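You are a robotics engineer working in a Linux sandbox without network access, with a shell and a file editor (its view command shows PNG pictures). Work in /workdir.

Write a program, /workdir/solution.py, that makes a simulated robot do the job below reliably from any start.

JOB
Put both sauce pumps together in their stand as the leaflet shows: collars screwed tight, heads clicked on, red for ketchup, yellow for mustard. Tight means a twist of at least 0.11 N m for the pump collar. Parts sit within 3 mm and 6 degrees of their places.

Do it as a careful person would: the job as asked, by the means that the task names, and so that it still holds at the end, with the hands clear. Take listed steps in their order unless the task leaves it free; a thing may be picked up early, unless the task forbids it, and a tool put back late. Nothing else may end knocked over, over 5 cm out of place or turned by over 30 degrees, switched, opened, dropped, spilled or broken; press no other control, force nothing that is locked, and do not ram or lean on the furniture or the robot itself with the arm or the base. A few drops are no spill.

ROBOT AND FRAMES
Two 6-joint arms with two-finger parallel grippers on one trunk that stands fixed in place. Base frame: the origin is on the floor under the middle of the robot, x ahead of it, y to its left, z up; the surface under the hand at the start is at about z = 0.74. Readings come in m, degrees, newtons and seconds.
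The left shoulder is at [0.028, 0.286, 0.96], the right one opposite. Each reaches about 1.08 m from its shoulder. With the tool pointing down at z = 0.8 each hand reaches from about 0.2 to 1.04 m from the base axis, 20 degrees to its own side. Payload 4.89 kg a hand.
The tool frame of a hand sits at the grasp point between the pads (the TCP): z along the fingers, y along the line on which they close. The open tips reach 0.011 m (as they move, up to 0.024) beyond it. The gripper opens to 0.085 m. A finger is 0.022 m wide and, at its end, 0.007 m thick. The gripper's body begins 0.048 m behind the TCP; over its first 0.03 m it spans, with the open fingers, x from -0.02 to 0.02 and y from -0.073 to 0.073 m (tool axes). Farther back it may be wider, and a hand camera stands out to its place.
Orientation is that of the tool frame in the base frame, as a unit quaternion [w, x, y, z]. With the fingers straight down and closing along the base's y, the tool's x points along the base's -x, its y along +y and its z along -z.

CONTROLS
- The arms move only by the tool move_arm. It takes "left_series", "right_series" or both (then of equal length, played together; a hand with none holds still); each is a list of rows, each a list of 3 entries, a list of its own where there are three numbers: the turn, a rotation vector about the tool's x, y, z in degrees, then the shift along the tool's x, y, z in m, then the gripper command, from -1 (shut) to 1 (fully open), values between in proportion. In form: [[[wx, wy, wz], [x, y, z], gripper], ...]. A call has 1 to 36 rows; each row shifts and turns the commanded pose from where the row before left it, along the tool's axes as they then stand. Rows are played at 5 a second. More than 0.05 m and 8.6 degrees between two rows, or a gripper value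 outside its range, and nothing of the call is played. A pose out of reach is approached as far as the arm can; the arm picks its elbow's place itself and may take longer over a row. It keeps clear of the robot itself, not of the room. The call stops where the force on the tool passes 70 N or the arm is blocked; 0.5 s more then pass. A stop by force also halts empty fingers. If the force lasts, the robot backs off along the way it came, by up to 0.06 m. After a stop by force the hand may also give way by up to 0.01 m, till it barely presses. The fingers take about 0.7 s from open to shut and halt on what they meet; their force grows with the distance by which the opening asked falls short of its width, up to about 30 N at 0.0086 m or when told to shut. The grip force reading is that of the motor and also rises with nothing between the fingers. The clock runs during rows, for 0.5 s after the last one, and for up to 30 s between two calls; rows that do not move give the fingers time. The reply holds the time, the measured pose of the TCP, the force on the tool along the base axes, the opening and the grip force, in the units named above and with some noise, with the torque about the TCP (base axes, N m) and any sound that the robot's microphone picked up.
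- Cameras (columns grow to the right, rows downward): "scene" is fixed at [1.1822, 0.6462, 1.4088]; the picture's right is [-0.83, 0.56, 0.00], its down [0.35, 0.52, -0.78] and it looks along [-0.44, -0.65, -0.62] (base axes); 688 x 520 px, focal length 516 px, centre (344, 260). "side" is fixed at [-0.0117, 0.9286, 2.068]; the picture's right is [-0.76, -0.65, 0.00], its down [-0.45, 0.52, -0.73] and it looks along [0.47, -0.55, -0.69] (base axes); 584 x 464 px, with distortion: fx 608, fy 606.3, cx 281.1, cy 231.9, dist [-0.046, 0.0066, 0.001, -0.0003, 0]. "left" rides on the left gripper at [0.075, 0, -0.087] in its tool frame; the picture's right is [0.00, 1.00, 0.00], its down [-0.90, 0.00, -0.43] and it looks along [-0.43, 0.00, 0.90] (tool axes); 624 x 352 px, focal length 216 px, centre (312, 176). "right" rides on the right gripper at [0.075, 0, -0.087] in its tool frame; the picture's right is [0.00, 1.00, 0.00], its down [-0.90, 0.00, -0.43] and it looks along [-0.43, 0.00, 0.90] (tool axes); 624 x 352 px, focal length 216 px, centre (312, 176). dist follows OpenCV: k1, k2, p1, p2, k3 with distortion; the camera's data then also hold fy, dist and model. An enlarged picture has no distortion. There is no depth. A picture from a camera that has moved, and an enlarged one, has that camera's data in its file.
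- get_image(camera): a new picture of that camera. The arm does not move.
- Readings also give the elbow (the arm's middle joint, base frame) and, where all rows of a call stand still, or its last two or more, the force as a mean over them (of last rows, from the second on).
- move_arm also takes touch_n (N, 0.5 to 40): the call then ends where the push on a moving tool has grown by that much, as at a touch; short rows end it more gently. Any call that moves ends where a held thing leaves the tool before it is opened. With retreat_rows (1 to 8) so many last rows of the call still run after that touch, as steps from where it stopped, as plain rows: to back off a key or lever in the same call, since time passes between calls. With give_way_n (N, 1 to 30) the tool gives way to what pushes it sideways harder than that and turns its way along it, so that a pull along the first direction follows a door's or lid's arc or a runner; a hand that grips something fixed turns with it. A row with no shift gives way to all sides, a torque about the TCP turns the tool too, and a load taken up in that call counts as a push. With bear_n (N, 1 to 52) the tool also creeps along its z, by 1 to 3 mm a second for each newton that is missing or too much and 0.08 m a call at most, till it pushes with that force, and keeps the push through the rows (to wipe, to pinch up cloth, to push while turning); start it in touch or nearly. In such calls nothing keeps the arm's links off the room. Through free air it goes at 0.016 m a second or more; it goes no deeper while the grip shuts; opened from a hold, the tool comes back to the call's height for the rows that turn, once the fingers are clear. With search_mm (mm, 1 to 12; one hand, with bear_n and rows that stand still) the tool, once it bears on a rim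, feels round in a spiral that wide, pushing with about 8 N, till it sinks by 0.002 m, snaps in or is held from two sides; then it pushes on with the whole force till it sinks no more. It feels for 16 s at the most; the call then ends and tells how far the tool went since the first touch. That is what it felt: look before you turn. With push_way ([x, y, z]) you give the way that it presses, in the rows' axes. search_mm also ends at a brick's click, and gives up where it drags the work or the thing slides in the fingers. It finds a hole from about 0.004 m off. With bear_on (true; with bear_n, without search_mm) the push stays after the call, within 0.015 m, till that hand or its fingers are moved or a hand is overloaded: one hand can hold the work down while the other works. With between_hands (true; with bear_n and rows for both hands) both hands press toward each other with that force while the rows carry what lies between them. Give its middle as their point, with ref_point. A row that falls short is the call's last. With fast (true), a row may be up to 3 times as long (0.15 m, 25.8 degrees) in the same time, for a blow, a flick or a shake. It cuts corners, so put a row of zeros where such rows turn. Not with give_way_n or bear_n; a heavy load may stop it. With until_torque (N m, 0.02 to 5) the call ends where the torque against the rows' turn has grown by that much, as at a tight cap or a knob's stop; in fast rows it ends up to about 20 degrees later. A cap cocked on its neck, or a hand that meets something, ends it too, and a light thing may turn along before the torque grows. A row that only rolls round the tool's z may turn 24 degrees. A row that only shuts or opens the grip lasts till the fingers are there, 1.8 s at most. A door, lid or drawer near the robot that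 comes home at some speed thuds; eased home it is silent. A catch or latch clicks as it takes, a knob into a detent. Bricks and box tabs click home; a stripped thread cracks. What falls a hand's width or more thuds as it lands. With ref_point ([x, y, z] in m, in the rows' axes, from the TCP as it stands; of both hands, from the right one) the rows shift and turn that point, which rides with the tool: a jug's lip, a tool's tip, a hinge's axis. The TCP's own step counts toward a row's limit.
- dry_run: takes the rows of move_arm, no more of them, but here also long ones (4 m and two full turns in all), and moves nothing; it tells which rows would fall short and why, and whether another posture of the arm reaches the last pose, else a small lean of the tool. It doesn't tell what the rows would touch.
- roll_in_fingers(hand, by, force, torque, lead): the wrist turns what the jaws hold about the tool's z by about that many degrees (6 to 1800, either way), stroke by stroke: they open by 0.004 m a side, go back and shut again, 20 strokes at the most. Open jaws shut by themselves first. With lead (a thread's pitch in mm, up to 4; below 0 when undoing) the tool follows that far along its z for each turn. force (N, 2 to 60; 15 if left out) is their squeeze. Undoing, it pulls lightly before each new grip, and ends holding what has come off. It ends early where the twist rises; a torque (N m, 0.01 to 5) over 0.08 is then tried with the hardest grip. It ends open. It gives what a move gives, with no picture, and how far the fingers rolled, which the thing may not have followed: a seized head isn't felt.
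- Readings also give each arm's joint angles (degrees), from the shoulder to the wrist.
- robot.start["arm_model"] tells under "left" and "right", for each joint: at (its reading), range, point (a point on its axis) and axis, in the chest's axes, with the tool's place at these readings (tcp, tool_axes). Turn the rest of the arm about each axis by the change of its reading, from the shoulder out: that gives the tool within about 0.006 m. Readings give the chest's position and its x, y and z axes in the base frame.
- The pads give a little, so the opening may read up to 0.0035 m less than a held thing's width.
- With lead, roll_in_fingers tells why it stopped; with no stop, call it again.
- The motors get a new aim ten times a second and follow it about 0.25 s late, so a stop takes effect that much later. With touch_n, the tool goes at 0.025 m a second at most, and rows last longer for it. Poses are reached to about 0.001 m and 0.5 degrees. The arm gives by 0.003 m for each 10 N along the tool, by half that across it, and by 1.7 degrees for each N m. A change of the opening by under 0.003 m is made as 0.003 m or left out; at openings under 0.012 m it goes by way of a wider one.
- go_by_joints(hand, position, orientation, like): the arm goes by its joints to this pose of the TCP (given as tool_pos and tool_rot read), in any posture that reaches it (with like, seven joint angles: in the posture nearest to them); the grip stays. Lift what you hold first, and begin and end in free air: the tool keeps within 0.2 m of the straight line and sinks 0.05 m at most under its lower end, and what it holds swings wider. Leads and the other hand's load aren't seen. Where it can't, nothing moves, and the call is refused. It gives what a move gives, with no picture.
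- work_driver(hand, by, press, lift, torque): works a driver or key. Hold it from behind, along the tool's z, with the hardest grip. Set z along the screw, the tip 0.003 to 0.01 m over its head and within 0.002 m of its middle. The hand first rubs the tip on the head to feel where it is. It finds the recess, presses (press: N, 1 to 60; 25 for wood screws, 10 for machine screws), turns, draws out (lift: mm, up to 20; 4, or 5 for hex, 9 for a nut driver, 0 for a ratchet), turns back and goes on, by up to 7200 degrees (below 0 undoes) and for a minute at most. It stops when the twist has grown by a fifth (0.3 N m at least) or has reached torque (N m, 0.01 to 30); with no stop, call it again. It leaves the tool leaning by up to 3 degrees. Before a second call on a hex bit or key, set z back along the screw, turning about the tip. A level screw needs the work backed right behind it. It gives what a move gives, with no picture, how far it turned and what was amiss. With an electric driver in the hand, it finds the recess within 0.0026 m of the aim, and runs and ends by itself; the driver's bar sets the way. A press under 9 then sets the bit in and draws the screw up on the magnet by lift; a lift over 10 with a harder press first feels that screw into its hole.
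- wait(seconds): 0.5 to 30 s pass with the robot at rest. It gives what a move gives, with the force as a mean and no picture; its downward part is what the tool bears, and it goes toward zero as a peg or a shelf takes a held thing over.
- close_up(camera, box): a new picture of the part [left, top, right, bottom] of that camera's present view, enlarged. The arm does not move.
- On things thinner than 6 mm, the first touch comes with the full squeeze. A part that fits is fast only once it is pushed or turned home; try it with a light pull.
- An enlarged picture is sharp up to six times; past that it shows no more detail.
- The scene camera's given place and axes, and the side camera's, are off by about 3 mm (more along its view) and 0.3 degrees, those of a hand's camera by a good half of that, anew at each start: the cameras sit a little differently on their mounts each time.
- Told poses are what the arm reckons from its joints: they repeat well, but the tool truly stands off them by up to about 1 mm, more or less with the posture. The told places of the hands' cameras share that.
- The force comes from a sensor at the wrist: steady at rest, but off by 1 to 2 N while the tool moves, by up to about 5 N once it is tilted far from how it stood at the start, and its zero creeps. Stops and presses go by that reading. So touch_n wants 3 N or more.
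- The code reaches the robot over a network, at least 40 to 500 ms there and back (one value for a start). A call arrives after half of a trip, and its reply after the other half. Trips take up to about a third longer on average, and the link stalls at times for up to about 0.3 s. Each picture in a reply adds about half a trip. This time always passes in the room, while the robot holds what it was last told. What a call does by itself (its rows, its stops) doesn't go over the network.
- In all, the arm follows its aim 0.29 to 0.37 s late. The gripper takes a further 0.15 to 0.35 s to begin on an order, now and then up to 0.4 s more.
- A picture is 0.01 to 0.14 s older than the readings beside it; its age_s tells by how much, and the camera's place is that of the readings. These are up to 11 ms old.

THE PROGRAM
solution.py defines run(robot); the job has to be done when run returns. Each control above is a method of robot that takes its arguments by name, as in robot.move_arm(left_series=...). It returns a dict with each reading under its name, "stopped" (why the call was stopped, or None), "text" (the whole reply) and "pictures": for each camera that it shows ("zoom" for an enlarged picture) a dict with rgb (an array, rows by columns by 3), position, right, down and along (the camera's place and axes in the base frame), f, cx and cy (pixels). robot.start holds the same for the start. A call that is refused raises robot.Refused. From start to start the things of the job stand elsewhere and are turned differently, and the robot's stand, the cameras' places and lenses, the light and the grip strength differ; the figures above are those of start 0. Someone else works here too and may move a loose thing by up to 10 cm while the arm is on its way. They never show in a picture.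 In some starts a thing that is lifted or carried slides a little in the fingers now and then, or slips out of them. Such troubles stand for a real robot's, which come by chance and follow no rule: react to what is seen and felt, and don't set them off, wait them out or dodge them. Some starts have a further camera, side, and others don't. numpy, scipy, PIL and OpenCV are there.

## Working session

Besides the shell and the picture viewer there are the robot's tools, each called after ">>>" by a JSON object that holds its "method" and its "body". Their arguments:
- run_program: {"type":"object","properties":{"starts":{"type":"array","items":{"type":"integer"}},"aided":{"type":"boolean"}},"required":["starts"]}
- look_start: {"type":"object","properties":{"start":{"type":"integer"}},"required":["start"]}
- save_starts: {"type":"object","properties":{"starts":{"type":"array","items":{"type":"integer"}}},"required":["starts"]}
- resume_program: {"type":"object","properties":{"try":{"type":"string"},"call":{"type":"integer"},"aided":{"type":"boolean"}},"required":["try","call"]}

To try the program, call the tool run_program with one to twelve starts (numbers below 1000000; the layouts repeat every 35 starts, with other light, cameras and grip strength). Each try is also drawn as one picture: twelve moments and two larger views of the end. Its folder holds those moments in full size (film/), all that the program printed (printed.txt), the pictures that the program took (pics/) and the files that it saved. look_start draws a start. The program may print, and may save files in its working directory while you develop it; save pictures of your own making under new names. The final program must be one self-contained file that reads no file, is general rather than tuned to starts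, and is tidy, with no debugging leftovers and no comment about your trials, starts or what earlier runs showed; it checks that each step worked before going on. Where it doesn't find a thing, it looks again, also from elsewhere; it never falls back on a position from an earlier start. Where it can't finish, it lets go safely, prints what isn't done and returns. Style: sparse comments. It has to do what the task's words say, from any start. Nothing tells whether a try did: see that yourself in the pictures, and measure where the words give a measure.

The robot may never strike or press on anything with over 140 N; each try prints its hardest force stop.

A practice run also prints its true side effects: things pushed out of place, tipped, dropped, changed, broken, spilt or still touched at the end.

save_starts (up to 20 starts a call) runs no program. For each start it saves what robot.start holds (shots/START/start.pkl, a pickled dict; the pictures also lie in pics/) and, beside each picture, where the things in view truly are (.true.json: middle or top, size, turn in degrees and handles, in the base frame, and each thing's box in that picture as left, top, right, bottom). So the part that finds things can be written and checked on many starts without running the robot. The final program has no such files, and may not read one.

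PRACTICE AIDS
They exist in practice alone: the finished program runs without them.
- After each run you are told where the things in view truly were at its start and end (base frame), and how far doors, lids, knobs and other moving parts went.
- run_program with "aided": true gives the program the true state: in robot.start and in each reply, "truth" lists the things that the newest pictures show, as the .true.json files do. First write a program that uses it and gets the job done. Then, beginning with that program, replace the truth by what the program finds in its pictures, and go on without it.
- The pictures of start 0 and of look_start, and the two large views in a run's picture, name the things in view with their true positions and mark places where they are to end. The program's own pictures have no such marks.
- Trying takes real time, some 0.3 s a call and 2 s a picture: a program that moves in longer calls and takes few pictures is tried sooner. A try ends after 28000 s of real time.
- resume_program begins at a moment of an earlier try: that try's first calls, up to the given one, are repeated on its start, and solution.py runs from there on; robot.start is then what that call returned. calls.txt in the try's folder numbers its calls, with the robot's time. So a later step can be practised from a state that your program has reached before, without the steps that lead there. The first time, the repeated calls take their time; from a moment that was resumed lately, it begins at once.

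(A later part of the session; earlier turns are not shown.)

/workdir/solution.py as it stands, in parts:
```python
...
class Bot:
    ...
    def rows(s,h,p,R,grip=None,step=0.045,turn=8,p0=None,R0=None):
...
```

View /tmp/m.png

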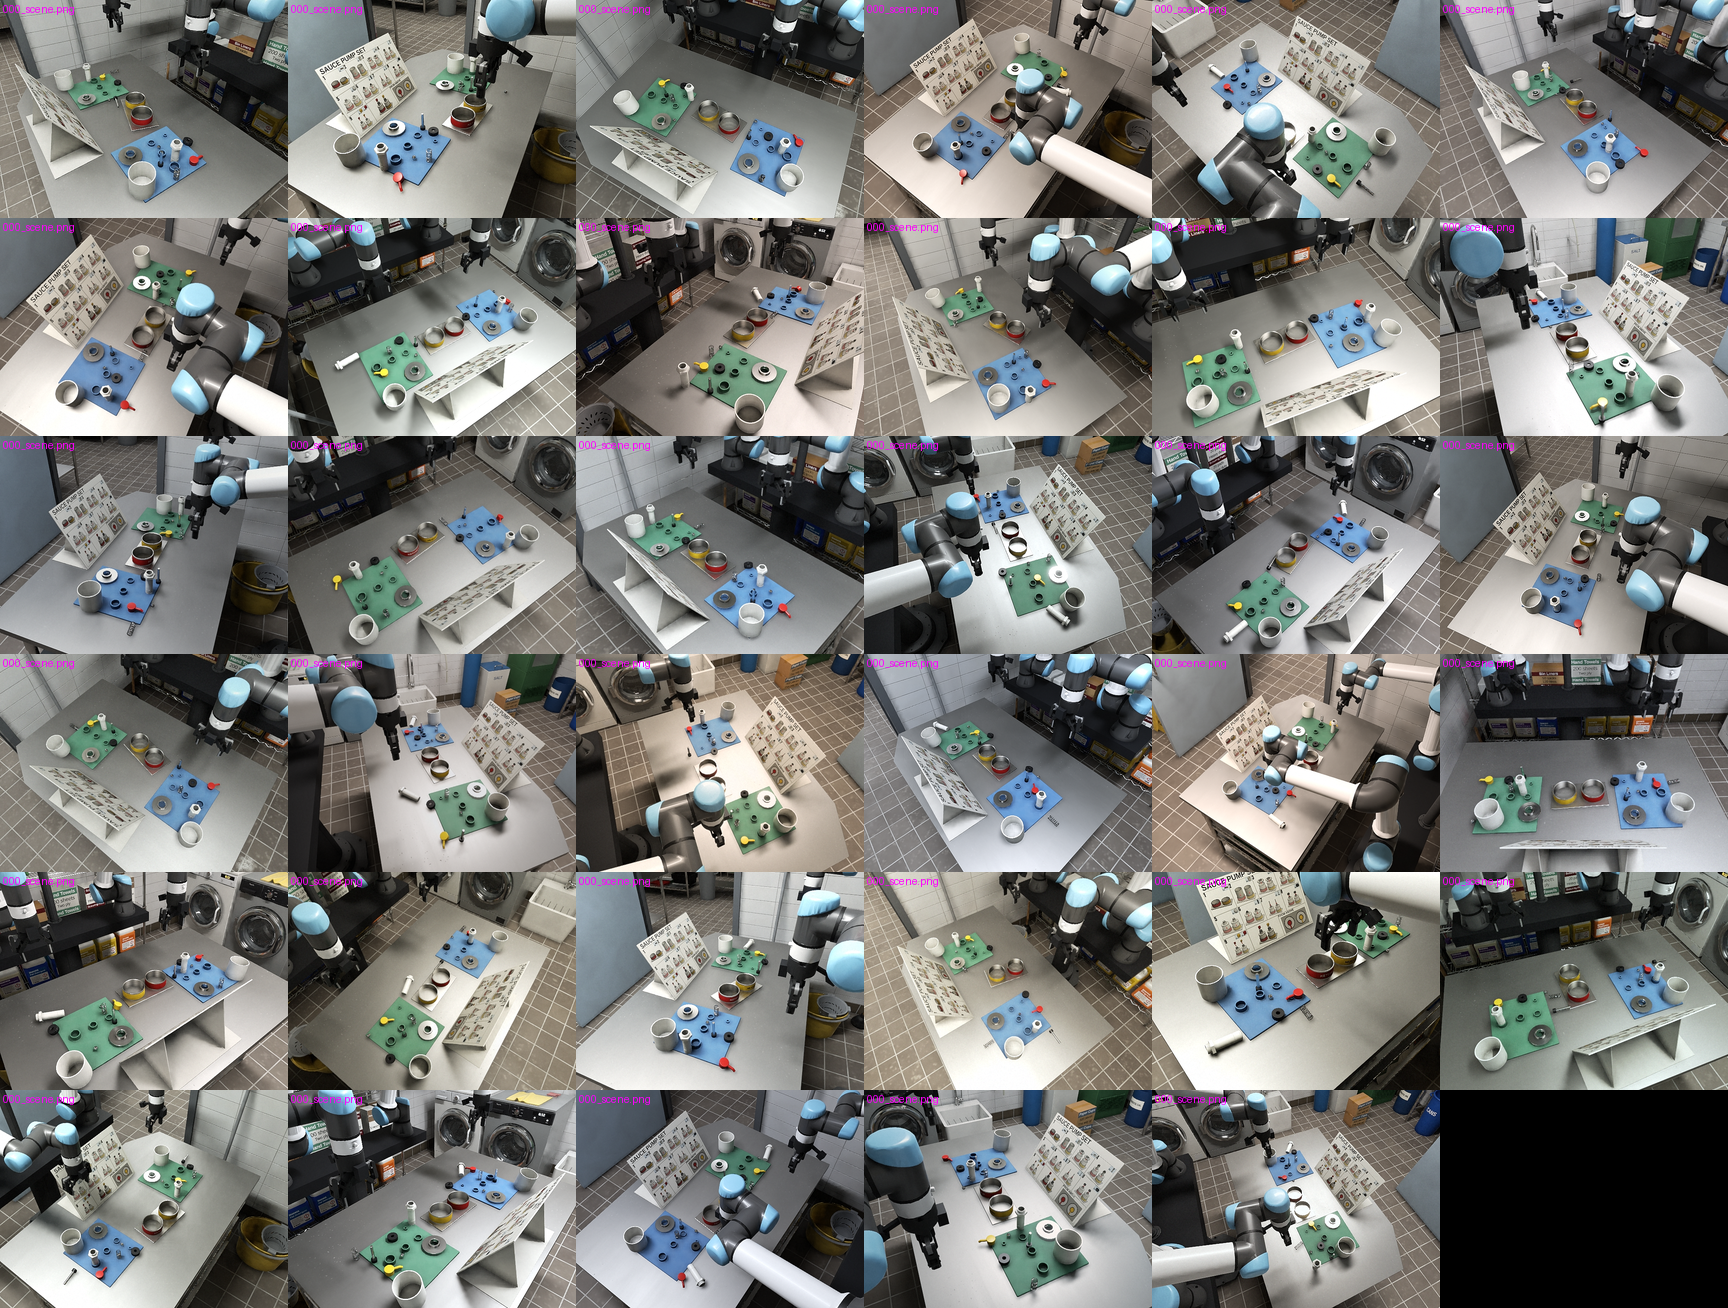

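```bash
mkdir -p /workdir/src && cd /workdir/src && cat > a_head.py <<'EOF'
"""Assembles two sauce pumps in their stand, using the hand cameras and the wrist force sensors."""
import cv2
import numpy as np
from scipy.spatial.transform import Rotation

MM = 0.001
TABLE = 0.74
EX, EY, UP = np.eye(3)
SIDE = {'left': 1, 'right': -1}
OTHER = {'left': 'right', 'right': 'left'}


class Trouble(Exception):
    pass


# ---------------------------------------------------------------- poses

def unit(v):
    v = np.asarray(v, float)
    return v / np.maximum(np.linalg.norm(v, axis=-1, keepdims=True), 1e-12)


def dot(a, b):
    return np.sum(a * b, axis=-1)


def heading(degrees):
    a = np.radians(degrees)
    return np.stack([np.cos(a), np.sin(a), np.zeros_like(a)], -1)


def bearing(v):
    return np.degrees(np.arctan2(v[..., 1], v[..., 0]))


def wrap(degrees, period=360):
    return (degrees + period / 2) % period - period / 2


def angle(a, b):
    return np.degrees(np.arccos(np.clip(dot(unit(a), unit(b)), -1, 1)))


def pose(position=(0, 0, 0), turn=(0, 0, 0)):
    """A 4x4 pose from a position and a rotation vector in degrees."""
    T = np.eye(4)
    T[:3, :3] = Rotation.from_rotvec(turn, degrees=True).as_matrix()
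    T[:3, 3] = position
    return T


def frame(position, z, x):
    """The pose whose z axis is z and whose x axis comes nearest to x."""
    z = unit(z)
    x = unit(x - z * (z @ x))
    T = np.eye(4)
    T[:3] = np.stack([x, np.cross(z, x), z, position], 1)
    return T


def inverse(T):
    return np.linalg.inv(T)


def apply(T, points):
    return points @ np.swapaxes(T[..., :3, :3], -1, -2) + T[..., None, :3, 3]


def at(T, x=0.0, y=0.0, z=0.0):
    return T[..., :3, :] @ np.array([x, y, z, 1.0])


def shifted(T, shift):
    T = T.copy()
    T[..., :3, 3] += shift
    return T


def turned(T, point, turn):
    """T turned about a point by a rotation vector, both in the base frame."""
    return pose(point, turn) @ shifted(T, -np.asarray(point))


def turn_between(A, B):
    return Rotation.from_matrix(A[:3, :3].T @ B[:3, :3]).as_rotvec(degrees=True)


def line(A, B, step=0.04, turn=8.0):
    """Poses on the straight way from A to B, without A."""
    shift, rotvec = B[:3, 3] - A[:3, 3], turn_between(A, B)
    n = int(max(1, np.ceil(np.linalg.norm(shift) / step), np.ceil(np.linalg.norm(rotvec) / turn)))
    return [shifted(A @ pose(turn=rotvec * k / n), shift * k / n) for k in range(1, n + 1)]


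EOF
cat > b_arm.py <<'EOF'
# ---------------------------------------------------------------- the arms

UPPER_ARM, FOREARM, ARM_OFFSET, WRIST, HAND = 0.425, 0.3922, 0.1337, 0.1, 0.242
JOINT_LOW = np.array([-120, -60, 14, -55, 12, -170])
JOINT_HIGH = np.array([120, 100, 150, 262, 168, 170])


def shoulder(hand):
    return np.array([0.06, 0.42 * SIDE[hand], 0.96])


def joints_for(hand, T):
    """Joint angles for tool poses, and by how many degrees they stay within the safe range."""
    side, x, z = SIDE[hand], T[..., :3, 0], T[..., :3, 2]
    wrist = T[..., :3, 3] - HAND * z - shoulder(hand)
    radius = np.hypot(wrist[..., 0], wrist[..., 1])
    pan = bearing(wrist) + side * np.degrees(np.arcsin(np.minimum(ARM_OFFSET / radius, 1)))
    out, across = heading(pan), heading(pan + 90)
    link = unit(np.cross(z, across))
    far, high = dot(wrist - WRIST * link, out), (wrist - WRIST * link)[..., 2]
    bend = (far ** 2 + high ** 2 - UPPER_ARM ** 2 - FOREARM ** 2) / (2 * UPPER_ARM * FOREARM)
    elbow = np.arccos(np.clip(bend, -1, 1))
    lift = np.arctan2(far, high) - np.arctan2(FOREARM * np.sin(elbow), UPPER_ARM + FOREARM * np.cos(elbow))
    pitch = np.arctan2(link[..., 2], dot(link, out))
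    swing = np.pi / 2 + side * np.arcsin(np.clip(dot(z, across), -1, 1))
    roll = side * np.arctan2(dot(np.cross(link, x), z), -dot(link, x))
    q = np.degrees(np.stack([-side * np.radians(pan), lift, elbow, lift + elbow + pitch, swing, roll], -1))
    return q, np.minimum(q - JOINT_LOW, JOINT_HIGH - q).min(-1)


def arm_at(hand, q):
    """Tool poses for joint angles, and the corners of the arm from the shoulder to the gripper."""
    side = SIDE[hand]
    out, across = heading(-side * q[..., 0]), heading(90 - side * q[..., 0])
    _, lift, elbow, wrist, swing, roll = np.moveaxis(np.radians(q)[..., None], -2, 0)
    pitch, swing, roll = wrist - lift - elbow, side * (swing - np.pi / 2), side * roll
    first = shoulder(hand) + UPPER_ARM * (np.sin(lift) * out + np.cos(lift) * UP)
    second = first + FOREARM * (np.sin(lift + elbow) * out + np.cos(lift + elbow) * UP)
    third = second - side * ARM_OFFSET * across
    link = np.cos(pitch) * out + np.sin(pitch) * UP
    z = np.cos(swing) * np.cross(across, link) + np.sin(swing) * across
    x = -np.cos(roll) * link + np.sin(roll) * np.cross(z, link)
    fourth = third + WRIST * link
    T = np.zeros(q.shape[:-1] + (4, 4))
    T[..., :3, :] = np.stack([x, np.cross(z, x), z, fourth + HAND * z], -1)
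    T[..., 3, 3] = 1
    corners = [shoulder(hand) + 0 * z, first, second, third, fourth, fourth + 0.1 * z]
    return T, np.stack(corners, -2)


def fingertip(gap):
    """How far the fingers reach beyond the TCP at this opening."""
    return -0.0329 + np.sqrt(0.0572 ** 2 - (gap / 2 - 0.0054) ** 2)


EOF
cat > /tmp/t1.py <<'EOF'
exec(open('/workdir/src/a_head.py').read()); exec(open('/workdir/src/b_arm.py').read())
import pickle
np.set_printoptions(precision=3,suppress=True,linewidth=150)
def model_fk(m,q7):
    T=np.eye(4)
    for a,p,q0,q in zip(m['axis'],m['point'],m['at'],q7):
        T=T@pose(p,np.array(a)*(q-q0))@pose(-np.array(p))
    H=np.eye(4); H[:3,:3]=np.array(m['tool_axes']).T; H[:3,3]=m['tcp']
    return shifted(T@H,[0,0,0.96])
rng=np.random.default_rng(0)
s=pickle.load(open('/workdir/shots/3/start.pkl','rb'))
for h in SIDE:
    for k in range(4):
        q=rng.uniform([-50,0,20,60,20,-170],[50,60,120,200,160,170])
        T=model_fk(s['arm_model'][h],np.insert(q,2,0))
        T2,c=arm_at(h,q); q2,m=joints_for(h,T)
        print(h,np.abs(T-T2).max().round(4),q-q2)
EOF
python3 /tmp/t1.py
```

```text
left 0.0003 [-0.035  0.039 -0.098 -0.029 -0.012 -0.048]
left 0.0002 [-0.022  0.008  0.005  0.018 -0.021 -0.011]
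left 0.0003 [-0.028  0.019 -0.023  0.03   0.007 -0.047]
left 0.0003 [-0.031  0.047 -0.112 -0.054 -0.014 -0.032]
right 0.0002 [-0.031  0.02  -0.006  0.029 -0.023 -0.016]
right 0.0003 [-0.041  0.021 -0.054 -0.026 -0.037  0.013]
right 0.0003 [-0.039  0.027 -0.012  0.027  0.032 -0.018]
right 0.0003 [-0.034  0.013 -0.025  0.002 -0.03   0.014]
```

```bash
cd /workdir/src && cat > /workdir/dev/collect1.py <<'EOF'
import pickle, time
CAMERA_AT = np.array([0.075, 0, -0.087])
CAMERA_AXES = np.array([[0, 1, 0], [-0.9021, 0, -0.4314], [-0.4314, 0, 0.9021]])
class B:
    def __init__(s, robot): s.r = robot; s.last = robot.start; s.grip = {'left': 1., 'right': 1.}; s.pics = []
    def tool(s, h):
        w, x, y, z = s.last[h + '_tool_rot']; T = pose(s.last[h + '_tool_pos']); T[:3, :3] = Rotation.from_quat([x, y, z, w]).as_matrix(); return T
    def play(s, paths, **k):
        n = max(map(len, paths.values()))
        for i in range(0, n, 36):
            ser = {}
            for h, P in paths.items():
                A = s.tool(h); rows = []
                for j in range(i, min(n, i + 36)):
                    T = P[min(j, len(P) - 1)]
                    rows.append([turn_between(A, T).tolist(), (inverse(A) @ T)[:3, 3].tolist(), s.grip[h]]); A = T
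                ser[h + '_series'] = rows
            s.last = s.r.move_arm(**ser, **k)
            if s.last['stopped']: print('STOP', s.last['text'])
    def shot(s, h, box, tag):
        r = s.r.close_up(camera=h, box=[int(v) for v in box])
        p = dict(r['pictures']['zoom']); p.update(tag=tag, hand=h, box=box, truth=r.get('truth'), state={k: v for k, v in s.last.items() if k not in ('pictures', 'text', 'truth', 'arm_model')}, keys=list(r))
        s.pics.append(p)
    def pixel(s, h, X):
        c = CAMERA_AXES @ (at(inverse(s.tool(h)), *X) - CAMERA_AT)
        return 312 + 215.8 * c[0] / c[2], 176 + 215.8 * c[1] / c[2], c[2]
def run(robot):
    b = B(robot); t0 = time.time()
    print('wall', t0)
    def spot(h, k):
        sd = SIDE[h]; k = k if sd > 0 else 7 - k
        x = (0.69, 0.87)[k % 2]; y = sd * (-0.03 + 0.08 * k)
        T = frame((0, 0, 0), -UP + EX * (0, 0.25)[k % 2], -sd * EY)
        return shifted(T, np.array([x, y, 1.135]) - at(T, *CAMERA_AT))
    b.play({h: line(b.tool(h), shifted(b.tool(h), UP * (1.05 - b.tool(h)[2, 3]))) for h in SIDE})
    for h in SIDE: b.shot(h, [156, 150, 468, 326], 'open')
    for k in range(8):
        b.play({h: line(b.tool(h), spot(h, k)) for h in SIDE})
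        for h in SIDE:
            T = b.tool(h)
            print(h, k, np.round(joints_for(h, T)[0] - np.delete(b.last[h + '_joint angles'], 2), 1), np.round(1000 * (T - spot(h, k))[:3, 3], 1))
            u, v, _ = b.pixel(h, [0.8, T[1, 3], TABLE]); u = int(np.clip(u, 176, 448))
            b.shot(h, [u - 176, 0, u + 176, 199], 'survey')
    print('survey', time.time() - t0, b.last['time_s'])
    pickle.dump(b.pics, open('pics.pkl', 'wb'))
    print('wall end', time.time())
EOF
cat a_head.py b_arm.py ../dev/collect1.py > ../solution.py
```

```text
(no output)
```

>>> {"method": "run_program", "body": {"starts": [0,30,8], "aided": true}}

```text
start 0: the program ran to its end; ended at 27 s after 27 calls; force stops 0; side effects: none; picture: runs/013_start0/film.png
truly, at the start (base frame, m): sauce pump stand middle [0.755, -0.042, 0.765], turned -107.0 degrees; sauce jar middle [0.965, 0.309, 0.79], turned 76.0 degrees; steel jar cover middle [0.93, 0.175, 0.759], turned -90.0 degrees; pump barrel middle [0.803, 0.284, 0.801], turned 2.0 degrees; valve ball middle [0.814, 0.201, 0.756], turned -21.0 degrees; pump spring middle [0.846, 0.344, 0.773], turned -174.0 degrees; pump plunger middle [0.858, 0.27, 0.787], turned -95.0 degrees; sauce jar middle [0.977, -0.455, 0.79], turned -55.0 degrees; steel jar cover middle [0.928, -0.266, 0.759], turned -15.0 degrees; pump barrel middle [0.843, -0.443, 0.801], turned 75.0 degrees; valve ball middle [0.831, -0.205, 0.748], turned -21.0 degrees; pump spring middle [0.666, -0.456, 0.75], turned 79.0 degrees; pump plunger middle [0.807, -0.168, 0.748], turned 1.0 degrees; pump collar middle [0.696, 0.241, 0.754], turned 86.0 degrees; red pump head middle [0.732, 0.329, 0.759], turned -91.0 degrees; pump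 collar middle [0.72, -0.319, 0.756], turned 151.0 degrees
truly, at the end (base frame, m): sauce pump stand middle [0.755, -0.042, 0.765], turned -107.0 degrees; sauce jar middle [0.965, 0.309, 0.79], turned 76.0 degrees; steel jar cover middle [0.93, 0.175, 0.759], turned -90.0 degrees; pump barrel middle [0.803, 0.284, 0.801], turned 2.0 degrees; valve ball middle [0.814, 0.201, 0.756], turned -21.0 degrees; pump spring middle [0.846, 0.344, 0.773], turned -174.0 degrees; pump plunger middle [0.858, 0.27, 0.787], turned -95.0 degrees; sauce jar middle [0.977, -0.455, 0.79], turned -55.0 degrees; steel jar cover middle [0.928, -0.266, 0.759], turned -15.0 degrees; pump barrel middle [0.843, -0.443, 0.801], turned 75.0 degrees; valve ball middle [0.831, -0.205, 0.748], turned -21.0 degrees; pump spring middle [0.666, -0.456, 0.75], turned 79.0 degrees; pump plunger middle [0.807, -0.168, 0.748], turned 1.0 degrees; pump collar middle [0.696, 0.241, 0.754], turned 86.0 degrees; red pump head middle [0.732, 0.329, 0.759], turned -91.0 degrees; pump collar middle [0.72, -0.319, 0.756], turned 151.0 degrees
wall 1798212114.0486243
left 0 [ 0.1 -0.1  0.1  0.   0.   0.1] [-0.5 -0.4  1.2]
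right 0 [ 0.  -0.1  0.  -0.  -0.   0. ] [0.1 0.2 0.8]
left 1 [ 0.   0.  -0.2 -0.1 -0.   0. ] [0.2 0.6 0.3]
right 1 [ 0.1  0.   0.1  0.  -0.   0. ] [-0.4 -0.6 -1.1]
left 2 [ 0.  -0.1  0.  -0.   0.1  0.1] [ 0.6 -1.  -0.4]
right 2 [ 0.1 -0.  -0.  -0.   0.1  0. ] [-0.   1.   0.2]
left 3 [-0.  -0.  -0.1 -0.2 -0.1 -0. ] [-1.1  1.4 -0.8]
right 3 [ 0.  -0.1  0.   0.   0.   0. ] [-0.8 -0.7  0.2]
left 4 [ 0.1 -0.  -0.  -0.   0.1  0.2] [-0.1 -1.  -0.4]
right 4 [-0.  -0.1  0.1  0.1  0.  -0. ] [0.3 0.2 0.2]
left 5 [ 0.  -0.1  0.1  0.1  0.1 -0. ] [0.4 0.  0.4]
right 5 [ 0.  -0.1  0.1  0.1  0.1  0.2] [-0.2  0.   0.3]
left 6 [ 0.  -0.  -0.  -0.1  0.   0. ] [ 1.2  0.1 -2. ]
right 6 [ 0.  -0.1  0.   0.   0.   0. ] [ 0.6 -0.4  0.3]
left 7 [ 0.1 -0.  -0.  -0.1  0.1 -0. ] [-0.2 -0.4  0.7]
right 7 [ 0.   0.1 -0.1 -0.1  0.  -0. ] [-0.6  0.1 -1. ]
survey 19.263119220733643 26.1
wall end 1798212133.3233414

start 30: the program ran to its end; ended at 25 s after 27 calls; force stops 0; side effects: none; picture: runs/013_start30/film.png
truly, at the start (base frame, m): sauce pump stand middle [0.873, 0.057, 0.765], turned 84.0 degrees; sauce jar middle [0.635, -0.304, 0.79], turned -87.0 degrees; steel jar cover middle [0.67, -0.175, 0.759], turned 90.0 degrees; pump barrel middle [0.775, -0.31, 0.801], turned 90.0 degrees; valve ball middle [0.81, -0.168, 0.756], turned 77.0 degrees; pump spring middle [0.837, -0.224, 0.773], turned 19.0 degrees; pump plunger middle [0.724, -0.422, 0.748], turned -170.0 degrees; sauce jar middle [0.639, 0.413, 0.79], turned -26.0 degrees; steel jar cover middle [0.67, 0.275, 0.759], turned 90.0 degrees; pump barrel middle [0.856, 0.238, 0.801], turned 170.0 degrees; valve ball middle [0.74, 0.275, 0.756], turned 67.0 degrees; pump spring middle [0.862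, 0.409, 0.773], turned -105.0 degrees; pump plunger middle [0.744, 0.514, 0.748], turned 10.0 degrees; pump collar middle [0.883, -0.162, 0.756], turned -130.0 degrees; red pump head middle [0.828, -0.328, 0.759], turned -179.0 degrees; pump collar middle [0.805, 0.465, 0.754], turned -93.0 degrees
truly, at the end (base frame, m): sauce pump stand middle [0.873, 0.057, 0.765], turned 84.0 degrees; sauce jar middle [0.635, -0.304, 0.79], turned -87.0 degrees; steel jar cover middle [0.67, -0.175, 0.759], turned 90.0 degrees; pump barrel middle [0.775, -0.31, 0.801], turned 90.0 degrees; valve ball middle [0.81, -0.168, 0.756], turned 77.0 degrees; pump spring middle [0.837, -0.224, 0.773], turned 19.0 degrees; pump plunger middle [0.724, -0.422, 0.748], turned -170.0 degrees; sauce jar middle [0.639, 0.413, 0.79], turned -26.0 degrees; steel jar cover middle [0.67, 0.275, 0.759], turned 90.0 degrees; pump barrel middle [0.856, 0.238, 0.801], turned 170.0 degrees; valve ball middle [0.74, 0.275, 0.756], turned 67.0 degrees; pump spring middle [0.862, 0.409, 0.773], turned -105.0 degrees; pump plunger middle [0.744, 0.514, 0.748], turned 10.0 degrees; pump collar middle [0.883, -0.162, 0.756], turned -130.0 degrees; red pump head middle [0.828, -0.328, 0.759], turned -179.0 degrees; pump collar middle [0.805, 0.465, 0.754], turned -93.0 degrees
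wall 1798212114.5482807
left 0 [ 0.  -0.   0.1  0.1  0.   0.1] [0.  0.6 0. ]
right 0 [-0.  -0.1  0.1  0.  -0.1  0. ] [ 0.3 -0.1  1. ]
left 1 [ 0.  -0.   0.1  0.1 -0.   0. ] [-0.4  0.5 -1.2]
right 1 [ 0.1 -0.  -0.  -0.  -0.  -0. ] [-0.2  0.4 -1. ]
left 2 [-0.  -0.1  0.1  0.  -0.1 -0. ] [ 0.2 -0.9  0.2]
right 2 [ 0.  -0.   0.2  0.1 -0.  -0.1] [ 1.1 -0.1 -1.2]
left 3 [-0.  -0.1  0.2  0.2 -0.1 -0.1] [ 0.1 -0.9  0.3]
right 3 [ 0.1 -0.1  0.1  0.1 -0.1  0.1] [ 0.1  0.6 -0.4]
left 4 [ 0.  -0.  -0.  -0.1 -0.   0. ] [-0.2 -0.1 -0.9]
right 4 [ 0.1 -0.1  0.2  0.1 -0.1 -0. ] [ 0.1 -0.9  0.6]
left 5 [ 0. -0. -0. -0. -0. -0.] [ 0.2  0.  -0.2]
right 5 [ 0.   0.   0.1  0.1 -0.  -0.1] [ 0.   1.5 -0.6]
left 6 [ 0.1 -0.  -0.  -0.   0.   0.1] [0.5 0.3 0.5]
right 6 [-0.  -0.1  0.3  0.3 -0.   0. ] [-0.1 -0.8  0.8]
left 7 [ 0.1 -0.  -0.   0.   0.1  0. ] [-0.2 -0.2 -0.5]
right 7 [-0.  -0.   0.   0.1 -0.  -0. ] [-0.4 -0.2 -0.9]
survey 18.243085861206055 24.6
wall end 1798212132.8010428

start 8: the program ran to its end; ended at 20 s after 27 calls; force stops 0; side effects: none; picture: runs/013_start8/film.png
truly, at the start (base frame, m): sauce pump stand middle [0.699, 0.037, 0.765], turned -96.0 degrees; sauce jar middle [0.883, 0.432, 0.79], turned -102.0 degrees; steel jar cover middle [0.88, 0.275, 0.759], turned -90.0 degrees; pump barrel middle [0.609, 0.298, 0.758], turned 46.0 degrees; valve ball middle [0.737, 0.335, 0.756], turned -120.0 degrees; pump spring middle [0.755, 0.187, 0.75], turned 172.0 degrees; pump plunger middle [0.759, 0.376, 0.787], turned -7.0 degrees; sauce jar middle [0.903, -0.371, 0.789], turned 25.0 degrees; steel jar cover middle [0.865, -0.173, 0.759], turned -102.0 degrees; pump barrel middle [0.647, -0.369, 0.793], turned -165.0 degrees; valve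 ball middle [0.658, -0.152, 0.756], turned -70.0 degrees; pump spring middle [0.644, -0.199, 0.765], turned -10.0 degrees; pump plunger middle [0.743, -0.35, 0.787], turned 33.0 degrees; pump collar middle [0.675, 0.33, 0.756], turned -22.0 degrees; red pump head middle [0.764, 0.485, 0.752], turned -174.0 degrees; pump collar middle [0.717, -0.25, 0.756], turned 99.0 degrees
truly, at the end (base frame, m): sauce pump stand middle [0.699, 0.037, 0.765], turned -96.0 degrees; sauce jar middle [0.883, 0.432, 0.79], turned -102.0 degrees; steel jar cover middle [0.88, 0.275, 0.759], turned -90.0 degrees; pump barrel middle [0.609, 0.298, 0.758], turned 46.0 degrees; valve ball middle [0.737, 0.335, 0.756], turned -120.0 degrees; pump spring middle [0.755, 0.187, 0.75], turned 172.0 degrees; pump plunger middle [0.759, 0.376, 0.787], turned -7.0 degrees; sauce jar middle [0.903, -0.371, 0.789], turned 25.0 degrees; steel jar cover middle [0.865, -0.173, 0.759], turned -102.0 degrees; pump barrel middle [0.647, -0.369, 0.793], turned -165.0 degrees; valve ball middle [0.658, -0.152, 0.756], turned -70.0 degrees; pump spring middle [0.644, -0.199, 0.765], turned -10.0 degrees; pump plunger middle [0.743, -0.35, 0.787], turned 33.0 degrees; pump collar middle [0.675, 0.33, 0.756], turned -22.0 degrees; red pump head middle [0.764, 0.485, 0.752], turned -174.0 degrees; pump collar middle [0.717, -0.25, 0.756], turned 99.0 degrees
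wall 1798212114.0492458
left 0 [ 0.  -0.   0.1  0.   0.1  0.1] [-0.5  0.1 -0.5]
right 0 [ 0.   0.  -0.1 -0.1 -0.1 -0.1] [-0.7  0.4  0.5]
left 1 [-0.   0.  -0.1 -0.2 -0.   0. ] [ 0.5 -0.3 -0.9]
right 1 [ 0.1 -0.   0.1  0.1 -0.   0.1] [ 0.   1.2 -0.2]
left 2 [-0.  -0.1  0.   0.   0.1  0. ] [ 0.1 -0.  -1. ]
right 2 [-0.  -0.1  0.1  0.1 -0.   0.1] [ 0.9 -0.1 -1.5]
left 3 [ 0.  -0.   0.1  0.1  0.   0.1] [ 0.2  0.6 -1.9]
right 3 [ 0.  -0.1  0.   0.  -0.  -0. ] [-0.6 -1.3  0.3]
left 4 [-0.  0.  0. -0. -0. -0.] [-0.9 -0.4  0.1]
right 4 [ 0.   0.   0.1 -0.   0.1  0. ] [0.2 0.3 0.5]
left 5 [ 0.1 -0.1  0.1  0.1  0.1  0. ] [0.6 0.  0.3]
right 5 [ 0.1 -0.   0.  -0.1  0.1 -0.1] [-0.1 -0.1  1. ]
left 6 [ 0.  -0.  -0.  -0.1 -0.   0. ] [ 0.3 -0.2  0.3]
right 6 [ 0.  -0.2  0.2  0.2 -0.  -0. ] [-0.   0.4 -1. ]
left 7 [ 0.1  0.   0.1  0.1 -0.   0.1] [ 0.3  0.2 -0.8]
right 7 [-0. -0. -0. -0.  0. -0.] [ 0.3 -0.5  0.9]
survey 16.524990558624268 20.3
wall end 1798212130.6079237
```

```bash
cd /workdir; ls runs; for d in runs/01[345]*; do grep -h wall $d/printed.txt; done
```

```text
003_start0
004_start0
005_start0
006_start0
007_start0
008_start0
009_start0
010_start0
011_start0
012_start0
013_start0
013_start30
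013_start8
wall 1798212114.0486243
wall end 1798212133.3233414
wall 1798212114.5482807
wall end 1798212132.8010428
wall 1798212114.0492458
wall end 1798212130.6079237
```

```bash
cd /workdir; cat > dev/sheet.py <<'EOF'
import pickle,sys,numpy as np,cv2
from PIL import Image
def sheet(ims,cols,scale=1,out='/tmp/m.png'):
    ims=[cv2.resize(i,None,fx=scale,fy=scale,interpolation=cv2.INTER_AREA if scale<1 else cv2.INTER_CUBIC) if scale!=1 else i for i in ims]
    h=max(i.shape[0] for i in ims); w=max(i.shape[1] for i in ims)
    W=np.zeros((h*((len(ims)+cols-1)//cols),w*cols,3),np.uint8)
    for k,i in enumerate(ims): W[k//cols*h:k//cols*h+i.shape[0],k%cols*w:k%cols*w+i.shape[1]]=i
    Image.fromarray(W).save(out)
EOF
python3 -c "
import sys; sys.path.insert(0,'dev')
from sheet import *
P=pickle.load(open('runs/013_start0/pics.pkl','rb'))
print(P[3]['keys'],{k:v for k,v in P[3].items() if k not in('rgb','truth','state','keys')},P[3]['rgb'].shape)
print(P[5]['truth'])
sheet([p['rgb'] for p in P if p['hand']=='left'],3)
"
```

```text
['stopped', 'text', '1.77 times; it has an f, cx and cy of its own', 'truth', 'pictures'] {'position': array([ 0.8705, -0.5301,  1.1356]), 'right': array([ 0.9697, -0.0019,  0.2443]), 'down': array([-0.1067, -0.903 ,  0.4163]), 'along': array([ 0.2198, -0.4297, -0.8758]), 'f': 381.7, 'cx': 485.3, 'cy': 311.3, 'age_s': 0.036, 'tag': 'survey', 'hand': 'right', 'box': [38, 0, 390, 199]} (352, 624, 3)
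[{'name': 'sauce pump stand', 'centre': [0.755, -0.042, 0.765], 'size': [0.244, 0.128, 0.05], 'yaw': -107.0, 'tilt': 0, 'foot_top_z': [0.74, 0.79]}, {'name': 'sauce jar', 'centre': [0.965, 0.309, 0.79], 'size': [0.088, 0.088, 0.085], 'yaw': 76.0, 'tilt': 0, 'foot_top_z': [0.748, 0.833]}, {'name': 'steel jar cover', 'centre': [0.93, 0.175, 0.759], 'size': [0.092, 0.088, 0.022], 'yaw': -90.0, 'tilt': 0, 'foot_top_z': [0.748, 0.77]}, {'name': 'pump barrel', 'centre': [0.803, 0.284, 0.801], 'size': [0.039, 0.045, 0.106], 'yaw': 2.0, 'tilt': 0, 'foot_top_z': [0.748, 0.854]}, {'name': 'valve ball', 'centre': [0.814, 0.201, 0.756], 'size': [0.016, 0.016, 0.016], 'yaw': -21.0, 'tilt': 0, 'foot_top_z': [0.748, 0.764]}, {'name': 'pump spring', 'centre': [0.846, 0.344, 0.773], 'size': [0.02, 0.02, 0.05], 'yaw': -174.0, 'tilt': 0, 'foot_top_z': [0.748, 0.798]}, {'name': 'pump plunger', 'centre': [0.858, 0.27, 0.787], 'size': [0.021, 0.021, 0.078], 'yaw': -95.0, 'tilt': 0, 'foot_top_z': [0.748, 0.826]}, {'name': 'sauce jar', 'centre': [0.977, -0.455, 0.79], 'size': [0.088, 0.088, 0.085], 'yaw': -55.0, 'tilt': 0, 'foot_top_z': [0.748, 0.833]}, {'name': 'steel jar cover', 'centre': [0.928, -0.266, 0.759], 'size': [0.092, 0.088, 0.022], 'yaw': -15.0, 'tilt': 0, 'foot_top_z': [0.748, 0.77]}, {'name': 'pump barrel', 'centre': [0.843, -0.443, 0.801], 'size': [0.039, 0.045, 0.106], 'yaw': 75.0, 'tilt': 0, 'foot_top_z': [0.748, 0.854]}, {'name': 'valve ball', 'centre': [0.831, -0.205, 0.748], 'size': [0.016, 0.016, 0.016], 'yaw': -21.0, 'tilt': 131, 'foot_top_z': [0.736, 0.76]}, {'name': 'pump spring', 'centre': [0.666, -0.456, 0.75], 'size': [0.02, 0.02, 0.05], 'yaw': 79.0, 'tilt': 90, 'foot_top_z': [0.735, 0.764]}, {'name': 'pump plunger', 'centre': [0.807, -0.168, 0.748], 'size': [0.021,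 0.021, 0.078], 'yaw': 1.0, 'tilt': 95, 'foot_top_z': [0.732, 0.764]}, {'name': 'pump collar', 'centre': [0.696, 0.241, 0.754], 'size': [0.04, 0.038, 0.017], 'yaw': 86.0, 'tilt': 18, 'foot_top_z': [0.74, 0.768]}, {'name': 'red pump head', 'centre': [0.732, 0.329, 0.759], 'size': [0.034, 0.067, 0.022], 'yaw': -91.0, 'tilt': 0, 'foot_top_z': [0.748, 0.77]}, {'name': 'pump collar', 'centre': [0.72, -0.319, 0.756], 'size': [0.04, 0.038, 0.017], 'yaw': 151.0, 'tilt': 0, 'foot_top_z': [0.748, 0.765]}]
```

View /tmp/m.png

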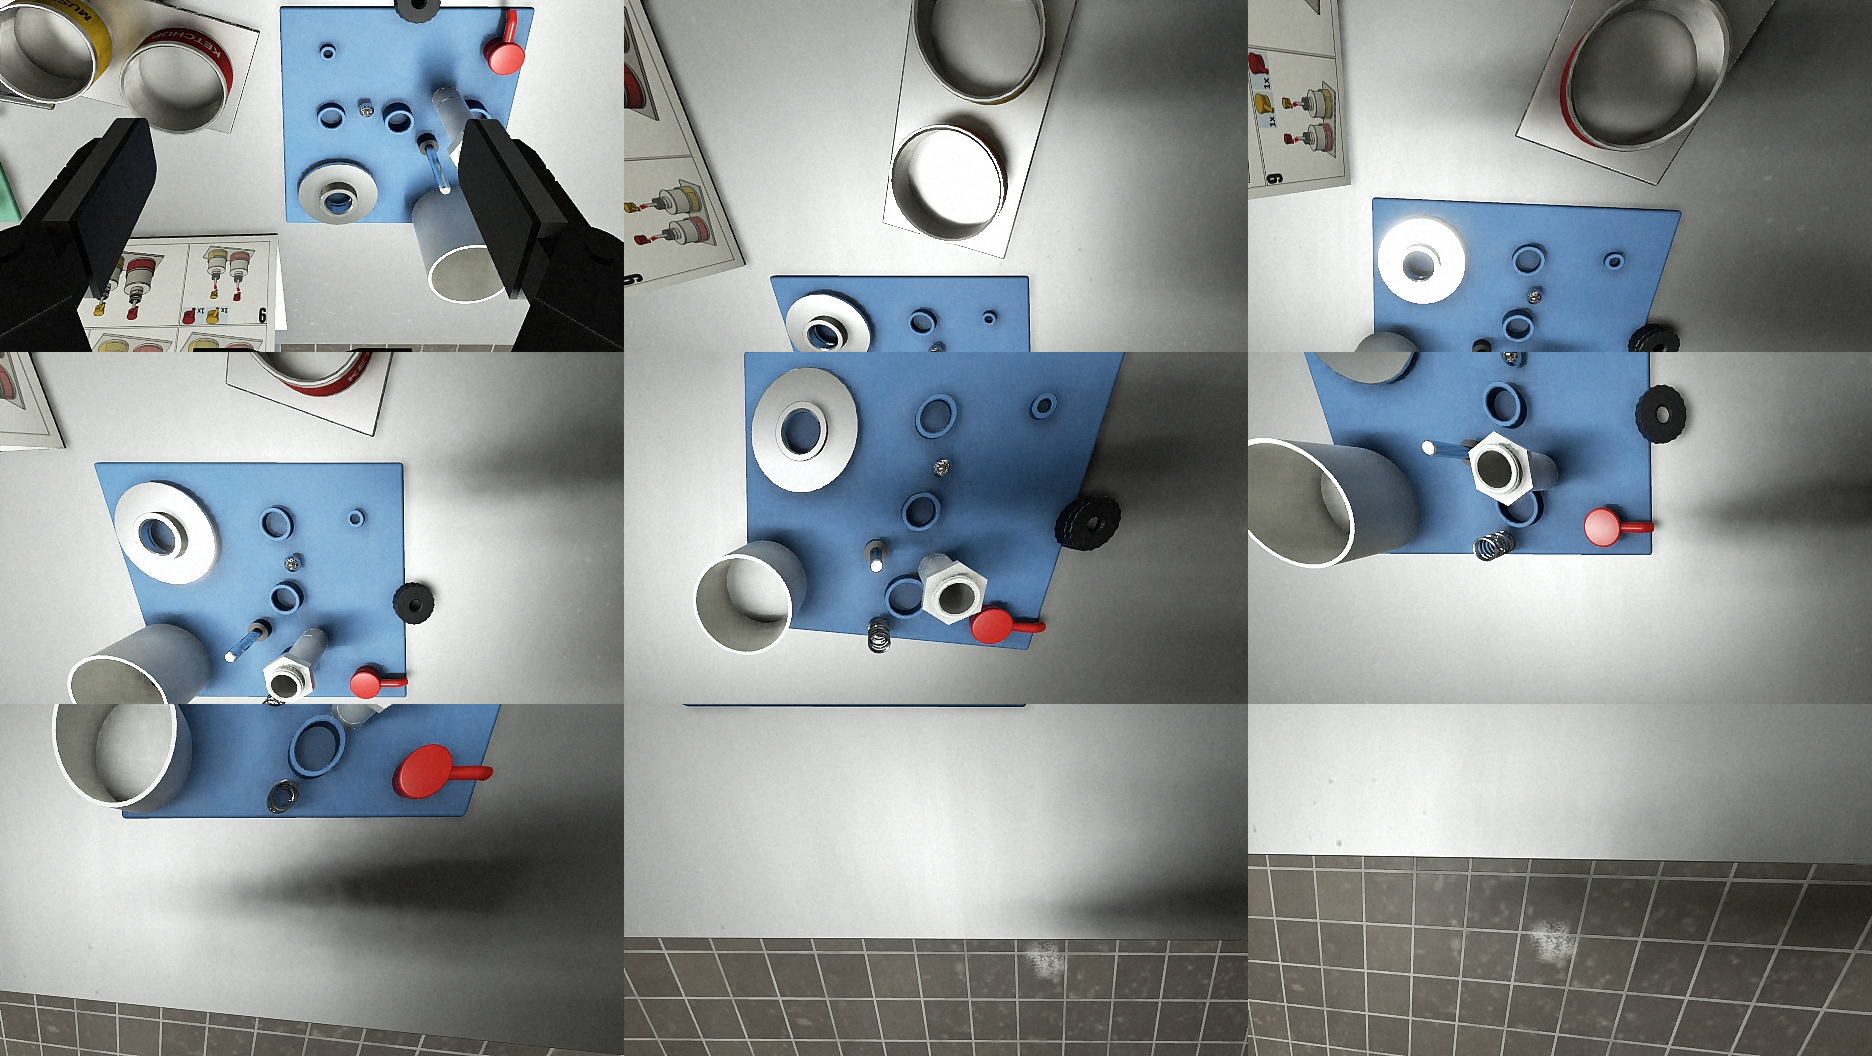

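```bash
cd /workdir/src && python3 - <<'EOF'
s=open('/workdir/dev/collect1.py').read()
s=s.replace("    print('wall', t0)\n","")
s=s.replace("            print(h, k, np.round(joints_for(h, T)[0] - np.delete(b.last[h + '_joint angles'], 2), 1), np.round(1000 * (T - spot(h, k))[:3, 3], 1))\n","")
s=s.replace("    print('survey', time.time() - t0, b.last['time_s'])\n",'''    def jline(h, B):
        qa, qb = joints_for(h, b.tool(h))[0], joints_for(h, B)[0]
        n = 1
        while True:
            P = arm_at(h, qa + (qb - qa) * np.linspace(0, 1, n + 1)[:, None])[0]
            if all(np.linalg.norm((P[i + 1] - P[i])[:3, 3]) < 0.045 and np.linalg.norm(turn_between(P[i], P[i + 1])) < 8 for i in range(n)): return list(P[1:])
            n += 1
    covers = {}
    for p in b.pics:
        for t in p['truth']:
            if 'cover' in t['name']: covers['left' if t['centre'][1] > 0 else 'right'] = np.array(t['centre'])
    for k, yaw in enumerate((0, 70, -70, -140, 0)):
        goal = {}
        for h in SIDE:
            T = frame((0, 0, 0), -UP + EX * (0.0 if k < 4 else 0.4), -heading(SIDE[h] * yaw))
            X = covers[h] + 0
            goal[h] = shifted(T, X - at(T, 0.02, 0, 0.14))
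            if k == 0: goal[h] = shifted(goal[h], UP * 0.02)
        if k == 0: b.play({h: jline(h, shifted(goal[h], UP * 0.04 - EX * 0.08)) for h in SIDE})
        for h in SIDE:
            if joints_for(h, goal[h])[1] < 0: goal[h] = shifted(goal[h], -EX * 0.04)
        if min(joints_for(h, goal[h])[1] for h in SIDE) < 0: continue
        b.play({h: jline(h, goal[h]) for h in SIDE})
        for h in SIDE:
            u, v, d = b.pixel(h, covers[h]); hh = 215.8 * 0.052 / d; w = hh * 624 / 352
            u = np.clip(u, w, 624 - w); v = np.clip(v, hh, 352 - hh)
            b.shot(h, [u - w, v - hh, u + w, v + hh], 'cover')
            if k == 0:
                b.shot(h, [190, 196, 260, 236], 'tipA'); b.shot(h, [364, 196, 434, 236], 'tipB')
    for g, tag in ((0.0, 'half'), (-1.0, 'shut')):
        b.grip = {'left': g, 'right': g}
        b.play({h: [b.tool(h)] * 6 for h in SIDE})
        for h in SIDE: b.shot(h, [224, 185, 400, 284], tag)
''')
s=s.replace("    print('wall end', time.time())\n","")
open('/workdir/dev/collect1.py','w').write(s)
EOF
cat a_head.py b_arm.py ../dev/collect1.py > ../solution.py
```

```text
(no output)
```

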